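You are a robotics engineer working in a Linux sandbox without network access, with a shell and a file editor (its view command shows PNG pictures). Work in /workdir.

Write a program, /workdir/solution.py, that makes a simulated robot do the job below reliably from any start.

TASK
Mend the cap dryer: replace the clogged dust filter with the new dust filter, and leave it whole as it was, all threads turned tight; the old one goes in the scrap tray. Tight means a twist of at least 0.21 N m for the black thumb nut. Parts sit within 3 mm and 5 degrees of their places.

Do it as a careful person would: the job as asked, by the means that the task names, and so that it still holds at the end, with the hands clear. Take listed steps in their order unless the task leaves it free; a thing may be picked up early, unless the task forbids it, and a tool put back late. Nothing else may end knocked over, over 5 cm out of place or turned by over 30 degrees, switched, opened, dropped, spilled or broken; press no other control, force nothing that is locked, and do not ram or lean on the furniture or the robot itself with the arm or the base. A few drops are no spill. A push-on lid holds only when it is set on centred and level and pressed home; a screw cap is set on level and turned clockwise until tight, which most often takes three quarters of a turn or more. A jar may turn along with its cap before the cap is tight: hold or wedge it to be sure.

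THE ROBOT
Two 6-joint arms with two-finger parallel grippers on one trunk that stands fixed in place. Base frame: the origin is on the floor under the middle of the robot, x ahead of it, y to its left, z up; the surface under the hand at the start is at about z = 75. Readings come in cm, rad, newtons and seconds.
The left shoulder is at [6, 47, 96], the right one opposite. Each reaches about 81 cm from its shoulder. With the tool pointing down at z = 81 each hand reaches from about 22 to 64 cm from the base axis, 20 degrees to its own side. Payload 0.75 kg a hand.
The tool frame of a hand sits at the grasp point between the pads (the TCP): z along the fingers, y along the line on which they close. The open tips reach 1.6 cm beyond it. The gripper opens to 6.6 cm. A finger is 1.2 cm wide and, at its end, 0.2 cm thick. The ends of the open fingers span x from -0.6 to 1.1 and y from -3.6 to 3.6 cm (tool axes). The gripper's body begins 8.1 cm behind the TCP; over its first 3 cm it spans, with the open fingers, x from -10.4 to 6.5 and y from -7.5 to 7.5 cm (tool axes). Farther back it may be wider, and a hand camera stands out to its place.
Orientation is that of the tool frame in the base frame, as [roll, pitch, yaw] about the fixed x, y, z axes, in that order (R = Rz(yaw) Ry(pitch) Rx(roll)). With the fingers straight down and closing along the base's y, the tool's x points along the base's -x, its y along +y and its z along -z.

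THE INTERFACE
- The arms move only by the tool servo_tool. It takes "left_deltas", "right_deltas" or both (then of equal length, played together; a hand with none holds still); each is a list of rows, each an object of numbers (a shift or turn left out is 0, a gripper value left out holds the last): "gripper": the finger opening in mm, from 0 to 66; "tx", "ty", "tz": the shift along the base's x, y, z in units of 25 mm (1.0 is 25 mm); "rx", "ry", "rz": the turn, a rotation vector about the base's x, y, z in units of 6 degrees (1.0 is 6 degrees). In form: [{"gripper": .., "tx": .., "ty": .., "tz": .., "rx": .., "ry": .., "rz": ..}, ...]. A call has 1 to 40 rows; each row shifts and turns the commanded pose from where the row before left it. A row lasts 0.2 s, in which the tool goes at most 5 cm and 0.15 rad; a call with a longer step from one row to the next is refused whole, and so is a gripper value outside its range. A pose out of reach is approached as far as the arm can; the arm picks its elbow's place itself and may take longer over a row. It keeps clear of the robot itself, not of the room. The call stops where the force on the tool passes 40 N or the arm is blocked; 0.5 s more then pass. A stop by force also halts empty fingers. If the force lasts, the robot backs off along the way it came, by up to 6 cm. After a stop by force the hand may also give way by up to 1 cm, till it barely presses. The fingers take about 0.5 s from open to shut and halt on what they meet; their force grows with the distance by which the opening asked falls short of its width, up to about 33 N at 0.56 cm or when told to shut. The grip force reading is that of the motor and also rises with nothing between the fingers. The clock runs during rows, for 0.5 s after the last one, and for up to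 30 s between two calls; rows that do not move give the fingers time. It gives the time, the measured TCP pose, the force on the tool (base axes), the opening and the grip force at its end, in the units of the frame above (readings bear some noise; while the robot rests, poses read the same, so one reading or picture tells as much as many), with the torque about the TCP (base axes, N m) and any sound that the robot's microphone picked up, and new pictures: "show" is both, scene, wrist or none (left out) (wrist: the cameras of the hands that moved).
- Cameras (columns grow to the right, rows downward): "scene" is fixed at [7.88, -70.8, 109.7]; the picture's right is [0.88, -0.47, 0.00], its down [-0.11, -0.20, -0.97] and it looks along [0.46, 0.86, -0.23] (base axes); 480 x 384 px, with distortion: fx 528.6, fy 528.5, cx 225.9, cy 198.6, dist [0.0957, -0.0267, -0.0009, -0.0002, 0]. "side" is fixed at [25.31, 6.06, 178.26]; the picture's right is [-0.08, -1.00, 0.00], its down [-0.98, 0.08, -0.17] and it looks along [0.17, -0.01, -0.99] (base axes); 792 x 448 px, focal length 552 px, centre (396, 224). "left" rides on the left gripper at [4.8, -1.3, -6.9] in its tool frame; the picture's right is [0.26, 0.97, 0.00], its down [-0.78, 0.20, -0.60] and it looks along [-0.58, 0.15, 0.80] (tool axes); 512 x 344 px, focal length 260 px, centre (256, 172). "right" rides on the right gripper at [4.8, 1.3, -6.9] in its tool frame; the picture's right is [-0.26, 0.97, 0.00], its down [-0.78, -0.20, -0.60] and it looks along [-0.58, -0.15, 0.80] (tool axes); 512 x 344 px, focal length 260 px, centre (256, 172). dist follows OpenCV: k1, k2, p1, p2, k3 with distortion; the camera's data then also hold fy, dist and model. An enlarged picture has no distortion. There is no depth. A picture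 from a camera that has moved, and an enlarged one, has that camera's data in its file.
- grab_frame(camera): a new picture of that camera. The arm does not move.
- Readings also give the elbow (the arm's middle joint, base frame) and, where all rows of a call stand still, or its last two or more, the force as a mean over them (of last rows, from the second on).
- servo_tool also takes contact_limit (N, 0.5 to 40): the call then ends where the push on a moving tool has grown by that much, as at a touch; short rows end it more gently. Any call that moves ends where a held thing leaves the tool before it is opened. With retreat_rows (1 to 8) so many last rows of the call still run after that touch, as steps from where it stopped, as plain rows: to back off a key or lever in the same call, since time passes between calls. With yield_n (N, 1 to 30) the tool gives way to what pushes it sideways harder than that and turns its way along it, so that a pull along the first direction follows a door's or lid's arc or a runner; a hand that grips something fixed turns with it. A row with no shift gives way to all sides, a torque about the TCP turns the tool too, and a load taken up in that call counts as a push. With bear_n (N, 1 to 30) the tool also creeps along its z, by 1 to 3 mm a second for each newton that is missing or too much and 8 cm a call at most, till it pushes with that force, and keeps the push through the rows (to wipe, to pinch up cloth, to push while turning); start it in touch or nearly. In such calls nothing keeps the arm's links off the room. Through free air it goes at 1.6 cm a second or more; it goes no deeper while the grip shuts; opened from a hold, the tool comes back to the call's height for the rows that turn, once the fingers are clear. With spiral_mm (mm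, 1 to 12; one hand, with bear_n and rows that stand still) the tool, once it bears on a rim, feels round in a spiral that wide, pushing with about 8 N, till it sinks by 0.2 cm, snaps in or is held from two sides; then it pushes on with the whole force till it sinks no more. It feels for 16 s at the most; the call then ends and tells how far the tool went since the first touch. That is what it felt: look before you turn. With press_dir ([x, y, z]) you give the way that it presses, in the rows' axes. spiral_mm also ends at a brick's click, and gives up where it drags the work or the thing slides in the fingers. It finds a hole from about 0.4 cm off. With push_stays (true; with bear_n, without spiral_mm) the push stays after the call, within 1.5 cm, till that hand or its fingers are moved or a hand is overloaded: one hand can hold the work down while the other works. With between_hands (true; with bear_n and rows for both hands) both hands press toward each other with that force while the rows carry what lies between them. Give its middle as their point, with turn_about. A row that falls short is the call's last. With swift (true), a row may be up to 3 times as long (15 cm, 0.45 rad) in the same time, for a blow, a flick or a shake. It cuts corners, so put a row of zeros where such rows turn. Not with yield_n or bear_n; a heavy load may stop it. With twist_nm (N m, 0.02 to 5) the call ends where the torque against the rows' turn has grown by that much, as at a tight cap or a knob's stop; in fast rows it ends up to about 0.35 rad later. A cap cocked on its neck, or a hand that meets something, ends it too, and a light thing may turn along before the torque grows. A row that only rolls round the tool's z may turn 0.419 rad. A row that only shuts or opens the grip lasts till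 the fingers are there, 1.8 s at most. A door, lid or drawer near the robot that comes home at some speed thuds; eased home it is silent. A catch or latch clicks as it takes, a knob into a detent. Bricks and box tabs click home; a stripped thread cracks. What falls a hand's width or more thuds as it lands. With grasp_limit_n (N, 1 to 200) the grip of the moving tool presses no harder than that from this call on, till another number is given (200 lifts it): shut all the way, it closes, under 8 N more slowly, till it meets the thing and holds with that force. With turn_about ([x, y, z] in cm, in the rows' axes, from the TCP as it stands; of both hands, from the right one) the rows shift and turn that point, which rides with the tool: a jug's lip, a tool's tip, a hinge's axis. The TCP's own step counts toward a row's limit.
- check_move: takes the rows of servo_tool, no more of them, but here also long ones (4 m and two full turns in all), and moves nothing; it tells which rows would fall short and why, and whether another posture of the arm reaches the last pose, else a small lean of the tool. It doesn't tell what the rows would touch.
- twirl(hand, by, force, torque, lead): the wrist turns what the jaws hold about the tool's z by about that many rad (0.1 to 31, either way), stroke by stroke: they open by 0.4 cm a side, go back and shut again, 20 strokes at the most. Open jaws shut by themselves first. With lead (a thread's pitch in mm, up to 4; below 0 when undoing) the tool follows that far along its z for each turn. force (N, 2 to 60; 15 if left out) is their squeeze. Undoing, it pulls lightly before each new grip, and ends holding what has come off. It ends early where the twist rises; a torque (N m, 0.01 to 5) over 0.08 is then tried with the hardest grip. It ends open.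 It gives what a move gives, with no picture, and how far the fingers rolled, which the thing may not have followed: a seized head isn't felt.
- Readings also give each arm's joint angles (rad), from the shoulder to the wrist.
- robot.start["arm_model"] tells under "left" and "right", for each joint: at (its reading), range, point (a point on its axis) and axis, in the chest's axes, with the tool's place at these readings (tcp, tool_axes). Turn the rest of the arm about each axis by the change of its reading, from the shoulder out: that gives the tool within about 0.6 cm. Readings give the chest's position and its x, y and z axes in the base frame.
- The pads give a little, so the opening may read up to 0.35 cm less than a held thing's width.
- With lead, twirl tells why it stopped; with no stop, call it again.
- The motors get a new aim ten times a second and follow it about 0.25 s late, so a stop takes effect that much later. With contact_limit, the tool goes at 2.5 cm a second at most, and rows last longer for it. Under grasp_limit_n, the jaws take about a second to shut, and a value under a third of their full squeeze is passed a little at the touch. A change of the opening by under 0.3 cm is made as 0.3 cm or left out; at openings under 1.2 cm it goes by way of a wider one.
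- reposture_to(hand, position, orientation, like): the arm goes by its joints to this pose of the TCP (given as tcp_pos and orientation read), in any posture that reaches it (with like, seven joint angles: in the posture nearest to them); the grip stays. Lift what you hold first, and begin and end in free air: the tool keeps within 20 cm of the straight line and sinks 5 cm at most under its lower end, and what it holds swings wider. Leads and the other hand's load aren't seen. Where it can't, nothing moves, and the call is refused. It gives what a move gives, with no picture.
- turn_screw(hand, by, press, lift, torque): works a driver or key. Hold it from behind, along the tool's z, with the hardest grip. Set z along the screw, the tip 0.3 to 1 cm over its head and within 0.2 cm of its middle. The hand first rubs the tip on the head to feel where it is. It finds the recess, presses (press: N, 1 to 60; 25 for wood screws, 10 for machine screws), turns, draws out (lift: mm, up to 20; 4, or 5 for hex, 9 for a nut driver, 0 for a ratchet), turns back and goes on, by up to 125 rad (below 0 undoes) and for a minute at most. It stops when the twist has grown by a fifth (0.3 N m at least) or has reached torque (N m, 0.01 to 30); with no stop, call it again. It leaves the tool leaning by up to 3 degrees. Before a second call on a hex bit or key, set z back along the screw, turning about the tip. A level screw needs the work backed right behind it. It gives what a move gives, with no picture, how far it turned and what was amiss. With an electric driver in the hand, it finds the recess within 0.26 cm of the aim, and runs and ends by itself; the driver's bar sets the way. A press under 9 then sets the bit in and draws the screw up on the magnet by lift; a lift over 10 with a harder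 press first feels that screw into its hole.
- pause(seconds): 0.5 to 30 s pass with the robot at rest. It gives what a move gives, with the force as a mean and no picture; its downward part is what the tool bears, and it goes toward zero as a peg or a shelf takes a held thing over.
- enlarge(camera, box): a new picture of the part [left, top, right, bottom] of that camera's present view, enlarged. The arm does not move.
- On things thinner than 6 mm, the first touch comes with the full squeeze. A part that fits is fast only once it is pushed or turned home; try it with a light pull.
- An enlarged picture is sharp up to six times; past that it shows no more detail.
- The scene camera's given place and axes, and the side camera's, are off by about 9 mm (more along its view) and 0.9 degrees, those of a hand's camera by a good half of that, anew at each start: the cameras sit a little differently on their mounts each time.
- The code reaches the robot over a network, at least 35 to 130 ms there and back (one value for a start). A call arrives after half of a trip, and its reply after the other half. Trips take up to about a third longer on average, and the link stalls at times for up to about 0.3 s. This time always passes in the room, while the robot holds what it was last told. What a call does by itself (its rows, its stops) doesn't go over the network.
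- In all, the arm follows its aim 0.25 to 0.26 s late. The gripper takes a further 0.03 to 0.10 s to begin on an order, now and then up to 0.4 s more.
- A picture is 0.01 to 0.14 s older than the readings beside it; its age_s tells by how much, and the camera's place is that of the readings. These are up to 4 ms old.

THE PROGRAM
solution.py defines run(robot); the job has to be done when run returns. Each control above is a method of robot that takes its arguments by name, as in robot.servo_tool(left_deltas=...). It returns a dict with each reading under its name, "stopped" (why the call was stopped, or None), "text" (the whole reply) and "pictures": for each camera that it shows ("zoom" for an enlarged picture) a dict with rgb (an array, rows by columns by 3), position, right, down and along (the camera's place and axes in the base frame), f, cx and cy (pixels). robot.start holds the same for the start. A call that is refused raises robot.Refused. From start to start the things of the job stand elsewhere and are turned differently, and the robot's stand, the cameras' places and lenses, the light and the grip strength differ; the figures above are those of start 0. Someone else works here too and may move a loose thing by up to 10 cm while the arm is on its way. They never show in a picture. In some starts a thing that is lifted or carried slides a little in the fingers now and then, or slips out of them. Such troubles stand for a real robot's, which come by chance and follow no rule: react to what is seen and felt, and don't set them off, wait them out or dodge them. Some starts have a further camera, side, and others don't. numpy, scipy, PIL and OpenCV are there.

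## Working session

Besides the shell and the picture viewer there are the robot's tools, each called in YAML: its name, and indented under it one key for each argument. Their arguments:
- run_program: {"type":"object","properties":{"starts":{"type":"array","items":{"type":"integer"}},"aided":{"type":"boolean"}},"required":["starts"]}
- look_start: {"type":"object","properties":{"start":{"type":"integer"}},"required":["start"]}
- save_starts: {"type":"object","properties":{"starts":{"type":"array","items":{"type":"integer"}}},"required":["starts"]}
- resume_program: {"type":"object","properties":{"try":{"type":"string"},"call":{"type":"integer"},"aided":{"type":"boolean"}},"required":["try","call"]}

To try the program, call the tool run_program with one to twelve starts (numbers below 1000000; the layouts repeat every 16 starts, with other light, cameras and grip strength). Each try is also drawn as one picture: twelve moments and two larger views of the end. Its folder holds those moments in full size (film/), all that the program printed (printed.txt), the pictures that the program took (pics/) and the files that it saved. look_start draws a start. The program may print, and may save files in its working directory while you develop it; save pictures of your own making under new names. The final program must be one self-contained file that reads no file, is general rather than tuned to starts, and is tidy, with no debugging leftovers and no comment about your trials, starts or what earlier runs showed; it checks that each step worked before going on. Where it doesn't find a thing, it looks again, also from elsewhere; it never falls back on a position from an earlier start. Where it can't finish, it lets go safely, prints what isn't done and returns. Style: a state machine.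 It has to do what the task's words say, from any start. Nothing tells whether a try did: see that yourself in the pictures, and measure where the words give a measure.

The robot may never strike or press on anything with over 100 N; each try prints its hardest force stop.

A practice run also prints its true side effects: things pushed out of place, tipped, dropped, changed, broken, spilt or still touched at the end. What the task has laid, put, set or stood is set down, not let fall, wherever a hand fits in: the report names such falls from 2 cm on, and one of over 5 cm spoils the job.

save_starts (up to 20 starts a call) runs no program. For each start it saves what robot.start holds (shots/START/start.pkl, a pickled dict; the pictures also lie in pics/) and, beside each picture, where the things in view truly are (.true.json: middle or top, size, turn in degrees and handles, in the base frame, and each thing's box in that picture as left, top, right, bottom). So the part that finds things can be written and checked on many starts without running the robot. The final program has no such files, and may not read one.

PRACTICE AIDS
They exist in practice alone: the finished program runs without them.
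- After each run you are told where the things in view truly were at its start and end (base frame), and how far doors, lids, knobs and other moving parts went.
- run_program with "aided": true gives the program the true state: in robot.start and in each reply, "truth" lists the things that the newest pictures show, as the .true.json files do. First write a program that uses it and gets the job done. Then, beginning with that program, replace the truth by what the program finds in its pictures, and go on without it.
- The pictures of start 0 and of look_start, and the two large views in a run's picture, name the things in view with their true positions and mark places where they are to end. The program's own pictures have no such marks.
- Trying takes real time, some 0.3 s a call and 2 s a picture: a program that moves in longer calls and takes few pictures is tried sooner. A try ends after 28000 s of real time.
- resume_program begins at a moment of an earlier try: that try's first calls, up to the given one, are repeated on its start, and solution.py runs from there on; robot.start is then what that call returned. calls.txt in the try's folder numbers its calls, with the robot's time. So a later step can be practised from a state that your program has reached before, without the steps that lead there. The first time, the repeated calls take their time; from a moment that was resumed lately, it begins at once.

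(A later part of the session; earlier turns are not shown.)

```bash
cd /workdir; ls src tools dev; wc -l src/*.py; cat src/j_job.py
```

```text
dev:
__pycache__
err0.py
exp1.py
exp2.py
fing0.py
geo0.py
harness.py
hdr.py
lib0.py
load.py
off.py
parfit.py
plan_test.py
rec.py
ribfit.py
strk.py
t1.py
t2.py
t3.py
t4.py
t5.py
t6.py
t7.py
tau.py

src:
a_math.py
b_solids.py
c_vision.py
d_hand.py
e_chain.py
f_arm.py
g_belief.py
h_parts.py
i_plan.py
j_job.py

tools:
__pycache__
build.py
joints.py
lg.sh
mont.py
plot.py
summ.py
trace.py
  106 src/a_math.py
  191 src/b_solids.py
  236 src/c_vision.py
   76 src/d_hand.py
   66 src/e_chain.py
  160 src/f_arm.py
   74 src/g_belief.py
  165 src/h_parts.py
  280 src/i_plan.py
  597 src/j_job.py
 1951 total
# ---------------------------------------------------------------- the job

TIGHT = 0.21        # N m, as the task asks
TIGHT_AIM = 0.32
PATIENCE = 20       # how many troubles are put up with
LOOKOUTS = ((40, 16), (45, -8), (34, 26), (48, -18), (48, 12), (32, 0))


class State(enum.Enum):
    """Each state is run by the method of Job with its name, which gives the next state."""

    (SURVEY, CHOOSE, UNSCREW, PLAN, MAKE_ROOM, APPROACH, GRASP, LIFT, CARRY, SET_DOWN, SEAT, RELEASE, SCREW, TIGHTEN,
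     RECOVER, SEARCH, GIVE_UP, FINISH, END) = range(19)


def teal_spots(view):
    """Pixels in the middle of the view's teal patches, the largest first."""
    mask = ((view.tones[..., 1] < -2.0) & (view.tones[..., 2] < -0.8)).astype(np.uint8)
    _, _, stats, middles = cv2.connectedComponentsWithStats(mask)
    areas = stats[1:, cv2.CC_STAT_AREA]
    return [middles[1 + k] + 0.5 for k in np.argsort(-areas)[:4] if areas[k] > 60]


def redness(view, tones):
    return np.where((tones[:, 1] > 2.0) & (tones[:, 2] > 0.9), 1.0, -1.0)


def levelled(T, z=BOARD_TOP):
    return upright(T[0, 3], T[1, 3], z, yaw_of(T))


class Job:
    def __init__(self, robot):
        self.robot, self.arms = robot, [Arm(robot, "left"), Arm(robot, "right")]
        self.belief = Belief(self.arms)
        self.bench = bench = Bench(self.belief)
        self.planner = Planner(bench, self.arms)
        outer = [bench.cage, *bench.nuts, bench.hood, bench.guard, bench.charcoal]
        self.steps = ([(part, Site.BOARD) for part in outer] + [(bench.clogged, Site.TRAY)]
                      + [(part, Site.DRYER) for part in [bench.fresh] + outer[::-1]])
        self.state, self.troubles, self.last_trouble, self.stops = State.SURVEY, 0, "", 0
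        self.arm, self.shifted = self.arms[1], []
        self.hold = self.site = self.taker = self.target = self.stroke = None

    def run(self):
        while self.state is not State.END:
            try:
                self.state = getattr(self, self.state.name.lower())()
            except (Trouble, self.robot.Refused) as trouble:
                self.note(trouble)
                self.state = State.RECOVER
            if self.troubles >= PATIENCE and self.state in (State.RECOVER, State.PLAN):
                self.state = State.GIVE_UP

    def note(self, trouble):
        self.troubles, self.last_trouble = self.troubles + 1, str(trouble)

    @property
    def part(self):
        return self.steps[0][0]

    # ------------------------------------------------------------ moving about

    def travel(self, goal, opening=None):
        arm, holding = self.arm, self.steps and self.part.site is Site.HAND
        load = (self.part, self.hold) if holding else ()
        for T in self.planner.route(arm, goal, max(arm.opening, opening or 0), *load):
            arm.go(T, 2.0 if holding else 3.0, opening)

    def rest(self):
        self.travel(shift(28, 42 * self.arm.side, BOARD_TOP + 34) @ pointing_down(math.pi, 0.1))

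    def use(self, arm):
        if self.arm is not arm:
            self.rest()
        self.arm = arm

    def look_from_above(self, point, height, used):
        used.append(self.planner.viewpoint(self.arm, np.array([point[0], point[1], BOARD_TOP]), height, used))
        self.travel(used[-1], WIDE_OPEN)
        if not self.arm.calibrated:
            self.arm.calibrate()
        return self.arm.look()

    # ------------------------------------------------------------ seeing

    def sight_dryer(self, view, radius=0.0, turns=(0.0,), but=None):
        solids, others = self.bench.dryer_model(but)
        if self.part.site is Site.HAND:
            others.append(Placed(self.part.solids, self.arm.T @ self.hold))
        return self.belief.sight(self.arm, view, solids, others, radius, turns)

    def find_dryer(self, view):
        """Find the dryer for the first time, by the teal knob of its cage."""
        bench, fits = self.bench, []
        solids = [BASE] + [Placed(part.solids, part.seat) for part in (bench.cage, bench.hood, *bench.nuts)]
        knob = bench.cage.seat[2, 3] + bench.cage.top - 0.5
        for pixel in teal_spots(view):
            guess = shift(*view.on_level(pixel, BOARD_TOP + knob)[:2], BOARD_TOP)
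            spread = self.belief.spread_at(self.arm, guess[:3, 3]) + spread_of(0.6, 0.6, 0.2, 0.01, 0.01, 0.05)
            for start in scan(view, [BASE], guess, 3.5, HALF_ROUND, keep=3):
                start = nudged(start, np.r_[0, 0, 0, np.cross(UP, twist_between(start, guess)[:3]) / knob])
                near = locate(view, solids, start, 0.2 * spread)[0]
                fits.append(fit_edges(view, solids, near.T, guess @ spin("z", yaw_of(near.T)), spread))
        best = max(fits, key=lambda fit: fit.merit, default=None)
        if best and best.holds(0.5, 120):
            self.belief.dryer = levelled(best.T)
            if not self.belief.take_in(self.arm, view, solids, (), best.T):
                self.belief.dryer = None

    def find_loose(self, view, part, guess, radius):
        """The fit of a part that stands within radius of guess, or None."""
        bench = self.bench
        spread = spread_of(0.5, 0.5, 0.35, 0.03, 0.03, 0.1)
        for fit in locate(view, part.solids, guess, spread, bench.screens(part), radius, part.turns):
            room = min(thing.distance(fit.T[:3, 3] + 0.3 * UP) for thing in bench.obstacles(part, tray=False))
            fits_in = room > 0.8 * part.hull[0].radius or guess[2, 3] > BOARD_TOP + 4
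            if fit.holds(0.5 if radius < 5 else 0.62, 20) and fits_in:
                return fit
        return None

    def find_on_seat(self, view, part, rises=(0.0,)):
        """Whether the view shows the part on or over its seat. If it doesn't sit right there, it counts as astray."""
        seat, spread = self.bench.dryer @ part.seat, spread_of(0.3, 0.3, 0.3, 0.04, 0.04, 0.05)
        fit = max((locate(view, part.solids, shift(z=rise) @ seat, spread, self.bench.screens(part), 0.8)[0]
                   for rise in rises), key=lambda fit: fit.merit)
        off = twist_between(seat, fit.T)
        if not fit.holds(0.5, 15) or off[2] < -0.7:
            return False
        right = norm(off[:2]) < part.leeway and abs(off[2]) < 0.35 and norm(off[3:5]) < 0.08
        part.site, part.pose = Site.DRYER if right or part.threaded else Site.ASTRAY, fit.T
        return True

    def find_tray(self, views, guess, radius):
        others = [Placed(part.hull, self.bench.pose_of(part)) for part in self.bench.standing()]
        if self.part.site is Site.HAND:
            others.append(Placed(self.part.hull, self.arm.T @ self.hold))
        tray, cover = find_patch(views, redness, TRAY[0].half[:2], levelled(guess, BOARD_TOP + 2), radius,
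                                 wrap(HALF_ROUND[:9], math.pi / 2), others)
        if cover > 0.4:
            self.bench.tray = levelled(tray)
        return cover > 0.4

    def find_board(self, views):
        """The board is the patch that has the colour round the dryer's foot."""
        things = [Placed([BASE], self.bench.dryer), Placed(Cage.hull, self.bench.pose_of(self.bench.cage))]
        ring = apply(self.bench.dryer, np.c_[13 * np.cos(around(90)), 9 * np.sin(around(90)), np.zeros(90)])
        colours = {view: np.median(view.sample(view.project(ring[view.shows(ring, things)])[0][None])[0], axis=0)
                   for view in views if view.shows(ring, things).sum() > 10}

        def likeness(view, tones):
            return np.where(np.linalg.norm((tones - colours[view])[:, 1:], axis=1) < 0.6, 1.0, -1.0)

        board, cover = find_patch(colours, likeness, BOARD_HALF, shift(42, 5, BOARD_TOP), 18.0,
                                  span(-0.12, 0.12, 0.02), things)
        return board if cover > 0.5 else None

    def tray_has_moved(self, view):
        before = self.bench.tray
        if not self.find_tray([view], before, 12.0):
            self.arm.go(self.planner.above(self.arm, self.arm.T, 14.0, self.arm.opening), 1.5)
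            if not self.find_tray([self.arm.look()], before, 16.0):
                raise Trouble("the tray isn't where it was")
            return True
        return norm((self.bench.tray - before)[:2, 3]) > 1.0

    def observe(self, radius, view=None):
        """Look at the part where it lies. Gives how far it is from where it was thought to be."""
        part, before, view = self.part, self.bench.pose_of(self.part), view or self.arm.look()
        if part.site is Site.DRYER:
            found = self.sight_dryer(view, radius)
        else:
            found = self.find_loose(view, part, levelled(before) if part.site is Site.BOARD else before, radius)
            part.pose = found.T if found else before
        if not found:
            raise Trouble("the %s isn't where it was" % part.name)
        moved = twist_between(before, self.bench.pose_of(part))
        return norm(moved[:3]) + 8 * abs(moved[5])

    def inspect_hold(self):
        """Look at how the part sits in the fingers, and give the view."""
        arm, part, view = self.arm, self.part, self.arm.look()
        if abs(arm.opening - part.width) > 0.45:
            raise Trouble("the %s isn't in the fingers" % part.name)
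        held, across = arm.T @ self.hold, arm.T[:3, 1]
        swing = np.r_[np.cross(across, held[:3, 3] - apply(arm.T, PADS)), across]
        spread = spread_of(0.25, 0.25, 0.25, 0.02, 0.02, 0.06) + np.outer(swing, swing) * 0.12 ** 2
        best = locate(view, part.solids, held, spread, radius=0.8)[0]
        for angle in (0.15, -0.15, 0.3, -0.3, 0.5, -0.5):
            if best.share < 0.6:
                swung = arm.T @ shift(*PADS) @ spin("y", angle) @ shift(*-PADS) @ self.hold
                best = max(best, locate(view, part.solids, swung, spread, radius=0.8)[0], key=lambda fit: fit.merit)
        if not best.holds(0.4, 15):
            raise Trouble("the %s can't be made out in the fingers" % part.name)
        self.hold = inv(arm.T) @ best.T
        return view

    # ------------------------------------------------------------ states: taking stock

    def survey(self):
        bench, views, used = self.bench, {arm: [] for arm in self.arms}, {arm: [] for arm in self.arms}
        for arm in self.arms:
            arm.go(self.planner.raised(arm, arm.T, BOARD_TOP + 30)[1], 2.0)
        for k, point in enumerate(LOOKOUTS):
            self.use(self.arms[k % 2])
            for _ in range(2):
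                aim = point if bench.dryer is None or views[self.arm] else bench.dryer[:2, 3]
                view = self.look_from_above(aim, 38.0, used[self.arm])
                if bench.dryer is None:
                    self.find_dryer(view)
                if bench.dryer is not None and self.sight_dryer(view, 3.0):
                    views[self.arm].append(view)
            if all(views[arm] and arm.calibrated for arm in self.arms) and self.take_stock(sum(views.values(), [])):
                return State.CHOOSE
        self.last_trouble = "the dryer, the new filter or the tray can't be found"
        return State.GIVE_UP

    def take_stock(self, views):
        bench, board = self.bench, self.find_board(views)
        if board is None or not self.find_tray(views, board, 34.0):
            return False
        fits = [self.find_loose(view, bench.fresh, board, 32.0) for view in views]
        fits = [fit for fit in fits if fit and fit.holds(0.5, 40)]
        if fits:
            bench.fresh.pose = max(fits, key=lambda fit: fit.merit).T
            bench.board, bench.fresh.site, self.belief.home = board, Site.BOARD, bench.dryer
        return bool(fits)

    def choose(self):
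        part, site = self.steps[0]
        on_stud = isinstance(part, Nut) and part.site is Site.DRYER
        if part.site is site and (not on_stud or part.tight):
            self.steps = self.steps[1:]
            return State.CHOOSE if self.steps else State.FINISH
        if on_stud and site is Site.DRYER:
            return State.SCREW
        return State.UNSCREW if part.threaded else State.PLAN

    # ------------------------------------------------------------ states: moving a part

    def plan(self):
        way = self.planner.transfer(*self.steps[0], self.arm)
        if way is None:
            return State.MAKE_ROOM
        arm, self.hold, self.site, self.taker = way
        self.use(arm)
        return State.APPROACH

    def make_room(self):
        """Have the bulkiest of the waiting parts put further aside."""
        waiting = [part for part in self.bench.standing(self.part) if part.site is Site.BOARD and part not in self.shifted]
        if not waiting:
            raise Trouble("no arm can move the %s" % self.part.name)
        part = max(waiting, key=lambda part: part.bulk)
        part.site = Site.ASTRAY
        self.shifted.append(part)
        self.steps.insert(0, (part, Site.BOARD))
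        return State.PLAN

    def grasp_pose(self, rise=0.0):
        return shift(z=rise) @ self.bench.pose_of(self.part) @ inv(self.hold)

    def approach(self):
        part, arm = self.part, self.arm
        over = part.top - part.grip + 1.5
        self.travel(self.planner.above(arm, self.grasp_pose(), over + 3.0, part.gape), part.gape)
        if self.observe(3.5) > 2.0:
            return State.PLAN
        arm.go(self.planner.above(arm, self.grasp_pose(), over, part.gape), 1.0)
        return State.GRASP if self.observe(2.0) < 1.0 else State.PLAN

    def grasp(self):
        part, arm, bench = self.part, self.arm, self.bench
        arm.align(self.grasp_pose(part.top - part.grip + 1.0), 0.25, 2)
        arm.descend(self.grasp_pose(0.2))
        if self.observe(1.0) > 0.6:
            raise Trouble("the %s has moved" % part.name)
        arm.align(self.grasp_pose(), 0.1, 3)
        before = arm.T
        arm.grip(0.0)
        if abs(arm.opening - part.width) > 0.35:
            raise Trouble("the fingers missed the %s" % part.name)
        self.hold = inv(before) @ bench.pose_of(part)
        return State.LIFT

    def lift(self):
        part, arm, bench = self.part, self.arm, self.bench
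        start, site, part.pose = arm.T, part.site, bench.pose_of(part)
        part.site, on_stud = Site.HAND, isinstance(part, Nut) and site is Site.DRYER
        free = arm.pull(shift(z=0.8) @ start, 2 if on_stud else 4)
        if free and on_stud:
            arm.go(shift(z=1.4) @ start, 0.5)
            free = not self.dryer_hangs()
        if not free:
            arm.go(start, 0.5)
            part.site = site
            if on_stud:
                part.threaded, part.turns_out = True, Nut.thread_turns - 0.5
            raise Trouble("the %s doesn't come off" % part.name)
        arm.go(shift(z=bench.lift_from(part, part.pose, site)) @ start, 0.5)
        if site is Site.DRYER:
            self.belief.loosen(0.3 if on_stud else 0.15, 0.02)
        if on_stud:
            part.comes_off()
        self.inspect_hold()
        return State.CARRY

    def dryer_hangs(self):
        """Whether the lifted nut has taken its end of the dryer along."""
        nut, dryer, view = self.part, self.bench.dryer, self.arm.look()
        solids, others = self.bench.dryer_model()
        others.append(Placed(nut.solids, self.arm.T @ self.hold))
        far = -math.copysign(BASE.half[0], nut.seat[0, 3])
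        tilt = (others[-1].T - dryer @ nut.seat)[2, 3] / (far - nut.seat[0, 3])
        spread = self.belief.prediction(self.arm)[1] + spread_of(0.4, 0.4, 0.03, 0.003, 0.003, 0.03)
        level, hanging = (locate(view, solids, T, spread, others)[0]
                          for T in (dryer, dryer @ shift(far) @ spin("y", tilt) @ shift(-far)))
        return hanging.holds(0.45) and hanging.merit > 1.2 * level.merit

    def carry(self):
        part, arm, planner = self.part, self.arm, self.planner
        cost, self.target = planner.placing(arm, part, self.hold, self.site, *planner.places(part, self.site, self.taker))
        if not np.isfinite(cost):
            if self.site is Site.BOARD:
                raise Trouble("there is no place for the %s" % part.name)
            self.site = Site.BOARD
            return State.CARRY
        if self.site is Site.DRYER:
            self.travel(planner.peek(arm, part, self.hold, self.target))
            self.target = inv(self.bench.dryer) @ self.target
            return State.SEAT
        self.travel(shift(z=self.bench.lift_from(part, self.target, self.site)) @ self.target @ inv(self.hold))
        return State.SET_DOWN

    def set_down(self):
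        part, arm = self.part, self.arm
        view = self.inspect_hold()
        if self.site is Site.TRAY and self.tray_has_moved(view):
            return State.CARRY
        arm.descend(shift(z=0.7) @ self.target @ inv(self.hold))
        if self.site is Site.TRAY and self.tray_has_moved(self.inspect_hold()):
            raise Trouble("the tray has moved")
        arm.press_down(3.0)
        if (arm.T @ self.hold)[2, 3] > self.target[2, 3] + 0.7:
            raise Trouble("something is under the %s" % part.name)
        return State.RELEASE

    def seat(self):
        part, arm, bench = self.part, self.arm, self.bench

        def at(height):
            return bench.dryer @ shift(z=height - part.seat[2, 3]) @ self.target @ inv(self.hold)

        def seated():
            return (inv(bench.dryer) @ arm.T @ self.hold)[2, 3] < part.seat[2, 3] + 0.3

        if not self.sight_dryer(self.inspect_hold(), 2.5):
            raise Trouble("the dryer can't be made out")
        arm.go(at(part.clear), 1.0)
        arm.align(at(part.clear), 0.15, 2)
        arm.descend(at(part.entry + 0.7))
        self.sight_dryer(self.inspect_hold())
        arm.align(at(part.entry + 0.3), 0.06)
        if not isinstance(part, Nut):
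            arm.press_down(3.0)
        if not seated():
            arm.press_down(4.0, spiral_mm=4)
        self.belief.loosen(0.1, 0.01)
        if not seated():
            raise Trouble("the %s doesn't find its seat" % part.name)
        for _ in range(3 if part is bench.cage else 0):   # its pin has play in the hood
            self.sight_dryer(self.inspect_hold())
            if norm(arm.miss(at(part.seat[2, 3]))[:2]) < 0.08:
                break
            arm.align(at(part.seat[2, 3]), 0.05, 3)
        return State.RELEASE

    def let_go(self):
        arm, part = self.arm, self.part
        arm.grip(part.gape)
        arm.go(shift(z=part.top - part.grip + 1.0) @ arm.T, 0.5)

    def release(self):
        part, arm = self.part, self.arm
        part.site, part.pose = self.site, arm.T @ self.hold
        self.let_go()
        arm.go(self.planner.above(arm, arm.T, 2.0, part.gape), 1.5)
        view = arm.look()
        if part.site is not Site.DRYER:
            self.observe(1.5, view)
            if part.site is Site.TRAY:
                self.find_tray([view], self.bench.tray, 12.0)
                part.site = self.bench.site_at(part.pose)
        elif not (self.sight_dryer(view, 1.5, but=part) and self.find_on_seat(view, part)):
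            raise Trouble("the %s doesn't show on its seat" % part.name)
        elif part.site is Site.ASTRAY:
            part.leeway += 0.05
            self.note("the %s doesn't sit right" % part.name)
        return State.CHOOSE

    # ------------------------------------------------------------ states: the nuts

    def stroke_pose(self, roll=0.0, rise=0.0):
        """The tool round the nut, rolled from mid-stroke and raised by so much."""
        return shift(z=rise) @ self.bench.pose_of(self.part) @ self.stroke @ spin("z", roll)

    def straddle(self):
        """Bring the open fingers round the nut."""
        arm, self.stroke = self.planner.strokes(self.part, self.arm)
        self.use(arm)
        self.travel(self.planner.above(arm, self.stroke_pose(), 4.0, NUT_GAPE), NUT_GAPE)
        self.observe(3.0)
        arm.go(self.planner.above(arm, self.stroke_pose(), 1.8, NUT_GAPE), 1.0)
        self.observe(1.0)
        arm.align(self.stroke_pose(rise=1.3), 0.2, 2)
        arm.descend(self.stroke_pose(rise=0.2))
        self.part.wound, self.stops = False, 0

    def see_nut(self):
        """Look where the strokes have left the dryer, and how high the nut stands on its stud."""
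        nut, bench, view = self.part, self.bench, self.arm.look()
        self.belief.loosen(0.2, 0.02)
        seen = self.sight_dryer(view, 1.2, but=nut)
        spread = spread_of(0.12, 0.12, 0.15, 0.01, 0.01, 0.01)
        fit = locate(view, nut.solids, bench.pose_of(nut), spread, bench.screens(nut))[0]
        if not (seen and fit.holds(0.4, 15)):
            raise Trouble("the %s doesn't show on its stud" % nut.name)
        nut.seen_at((inv(bench.dryer) @ fit.T)[2, 3])

    def centre_on_nut(self, roll, homeward=0.0):
        """Stand round the nut; so much to one side that the closing fingers draw a drifted dryer back."""
        for _ in range(2):
            self.see_nut()
            tool = self.stroke_pose(roll)
            rolled, across = norm(self.arm.miss(tool)[3:]) > 0.2, unit(tool[:3, 1] * (1, 1, 0))
            drift = ((self.bench.dryer - self.belief.home) @ self.part.seat)[:3, 3] @ across
            self.arm.align(shift(*-across * np.clip(drift, -homeward, homeward)) @ tool, 0.1, 3)
            if not rolled:
                break

    def wind(self, sweep, force=LIGHT_GRIP, count=4):
        """Give the nut some strokes, clockwise if sweep is positive. Gives whether they all ran."""
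        nut = self.part
        self.centre_on_nut(-sweep / 2, 0.25 if 0.5 < nut.turns_out < Nut.thread_turns - 1.0 else 0.0)
        stopped, nut.wound = self.arm.strokes(count, sweep, NUT_GAPE, force), True
        self.stops = self.stops + 1 if stopped else 0
        if self.stops > 2:
            raise Trouble(stopped)
        if stopped:
            self.arm.grip(NUT_GAPE)
        else:
            nut.turns_out -= count * sweep / SWEEP / 8
        return not stopped

    def leave_nut(self):
        self.see_nut()
        self.arm.align(self.stroke_pose(), 0.2, 1)
        self.arm.go(self.stroke_pose(rise=1.5), 0.5)

    def unscrew(self):
        nut = self.part
        self.straddle()
        if nut.rise < 0.1 or nut.tight:
            self.wind(-SWEEP / 2, FIRM_GRIP, 3)
        nut.tight, start = False, nut.turns_out
        while nut.turns_out < Nut.thread_turns + (0.4 if nut.rise > 0.42 else 3.0):
            if nut.turns_out > start + 3 and nut.rise < 0.12:
                nut.turns_out, nut.tight = 0.0, True
                raise Trouble("the %s doesn't turn" % nut.name)
            self.wind(-SWEEP)
        nut.threaded = False
        self.leave_nut()
        return State.CHOOSE

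    def screw(self):
        nut = self.part
        self.straddle()
        nut.threaded = True
        while nut.turns_out > (0.0 if nut.rise < 0.25 else -2.5):
            if nut.rise > Nut.pitch * nut.turns_out + 0.35:
                return self.start_nut_anew()
            if not self.wind(SWEEP) and nut.turns_out < 1:
                break
        return State.TIGHTEN

    def start_nut_anew(self):
        nut = self.part
        self.note("the %s doesn't run down its stud" % nut.name)
        nut.turns_out, nut.tight = min(nut.rise / Nut.pitch, Nut.thread_turns) - 1.0, True
        self.steps.insert(0, (nut, Site.BOARD))
        self.leave_nut()
        return State.CHOOSE

    def wrench(self):
        """Grip the nut hard and turn it in small steps till it is tight. Gives the highest twist."""
        arm = self.arm
        self.centre_on_nut(-SWEEP / 2)
        arm.align(self.stroke_pose(-SWEEP / 2) @ shift(x=-0.7 * PADS[0]), 0.1, 2)
        arm.play([arm.roll(0.06)] * 2)
        friction, twists = max(arm.twist, 0.03), [0.0]
        arm.grip(0.0)
        width = arm.opening
        while len(twists) < 13 and twists[-1] < TIGHT_AIM and arm.opening > width - 0.15:
            if arm.play([arm.roll(0.05)]):
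                break
            twists.append(arm.twist - friction)
        arm.grip(NUT_GAPE)
        return max(twists)

    def tighten(self):
        nut, best, before = self.part, 0.0, self.bench.dryer
        for _ in range(8):
            twist = self.wrench()
            best = max(best, twist)
            if twist >= TIGHT_AIM - 0.03 or abs(twist_between(before, self.bench.dryer)[5]) > 0.12:
                break
            if twist < 0.08:
                self.wind(SWEEP)
        self.see_nut()
        if nut.rise > 0.3:
            return self.start_nut_anew()
        self.leave_nut()
        if best < TIGHT + 0.03:
            raise Trouble("the %s isn't tight yet" % nut.name)
        nut.tight = True
        return State.CHOOSE

    # ------------------------------------------------------------ states: when something has gone wrong

    def recover(self):
        part, arm, bench = self.part, self.arm, self.bench
        if bench.board is None:
            return State.SURVEY
        if part.site is Site.HAND:
            part.pose = arm.T @ self.hold
            if abs(arm.opening - part.width) < 0.45:
                over_dryer = norm((part.pose - bench.dryer @ part.seat)[:2, 3]) < 1.5
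                rise = bench.lift_from(part, part.pose, Site.DRYER) if over_dryer else 1.5
                arm.go(shift(z=min(rise, max(1.0, BOARD_TOP + part.clear - part.pose[2, 3]))) @ arm.T, 0.5)
                if self.troubles % 3 == 0:
                    self.site = Site.BOARD
                self.inspect_hold()
                return State.CARRY
            part.site = Site.ASTRAY
        arm.grip(max(arm.opening, part.gape))
        arm.move(self.planner.above(arm, arm.T, part.top - part.grip + 2.0, part.gape), 0.5)
        return State.SEARCH

    def search(self):
        part, bench, used = self.part, self.bench, []
        last = bench.pose_of(part)
        for height, radius in ((24.0, 11.0), (30.0, 14.0), (36.0, 22.0), (38.0, 30.0)):
            view = self.look_from_above(last[:2, 3], max(height, last[2, 3] - BOARD_TOP + part.top + 14), used)
            seen = self.sight_dryer(view, 11.0, wrap(HALF_ROUND, math.pi), but=part)
            if seen and part.site in (Site.DRYER, Site.ASTRAY) and self.find_on_seat(view, part, (0.0, 1.5)):
                return State.CHOOSE
            for level in () if part.threaded else (BOARD_TOP, BOARD_TOP + BASE_TOP):
                fit = self.find_loose(view, part, levelled(last, level), radius)
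                if fit:
                    self.find_tray([view], bench.tray, 12.0)
                    part.site, part.pose = bench.site_at(fit.T), fit.T
                    return State.CHOOSE
        self.last_trouble = "the %s can't be found" % part.name
        return State.GIVE_UP

    def give_up(self):
        left = ["%s to the %s" % (part.name, site.name.lower()) for part, site in self.steps]
        print("Stopped, because %s. Not done: %s." % (self.last_trouble, "; ".join(left)))
        try:
            if self.part.site is Site.HAND:
                self.site, self.taker = Site.BOARD, self.arm
                self.carry()
                self.arm.descend(shift(z=0.8) @ self.target @ inv(self.hold))
        except (Trouble, self.robot.Refused):
            pass
        try:
            if self.part.site is Site.HAND:
                for _ in range(3):
                    self.arm.press_down(2.0)
                self.part.site, self.part.pose = Site.ASTRAY, self.arm.T @ self.hold
            self.let_go()
            self.rest()
        except (Trouble, self.robot.Refused):
            pass
        return State.END

    def finish(self):
        print("The new dust filter is in, the dryer is whole with both nuts tight, and the old filter is in the tray.")
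        try:
            self.rest()
        except (Trouble, self.robot.Refused):
            pass
        return State.END


def run(robot):
    Job(robot).run()
```

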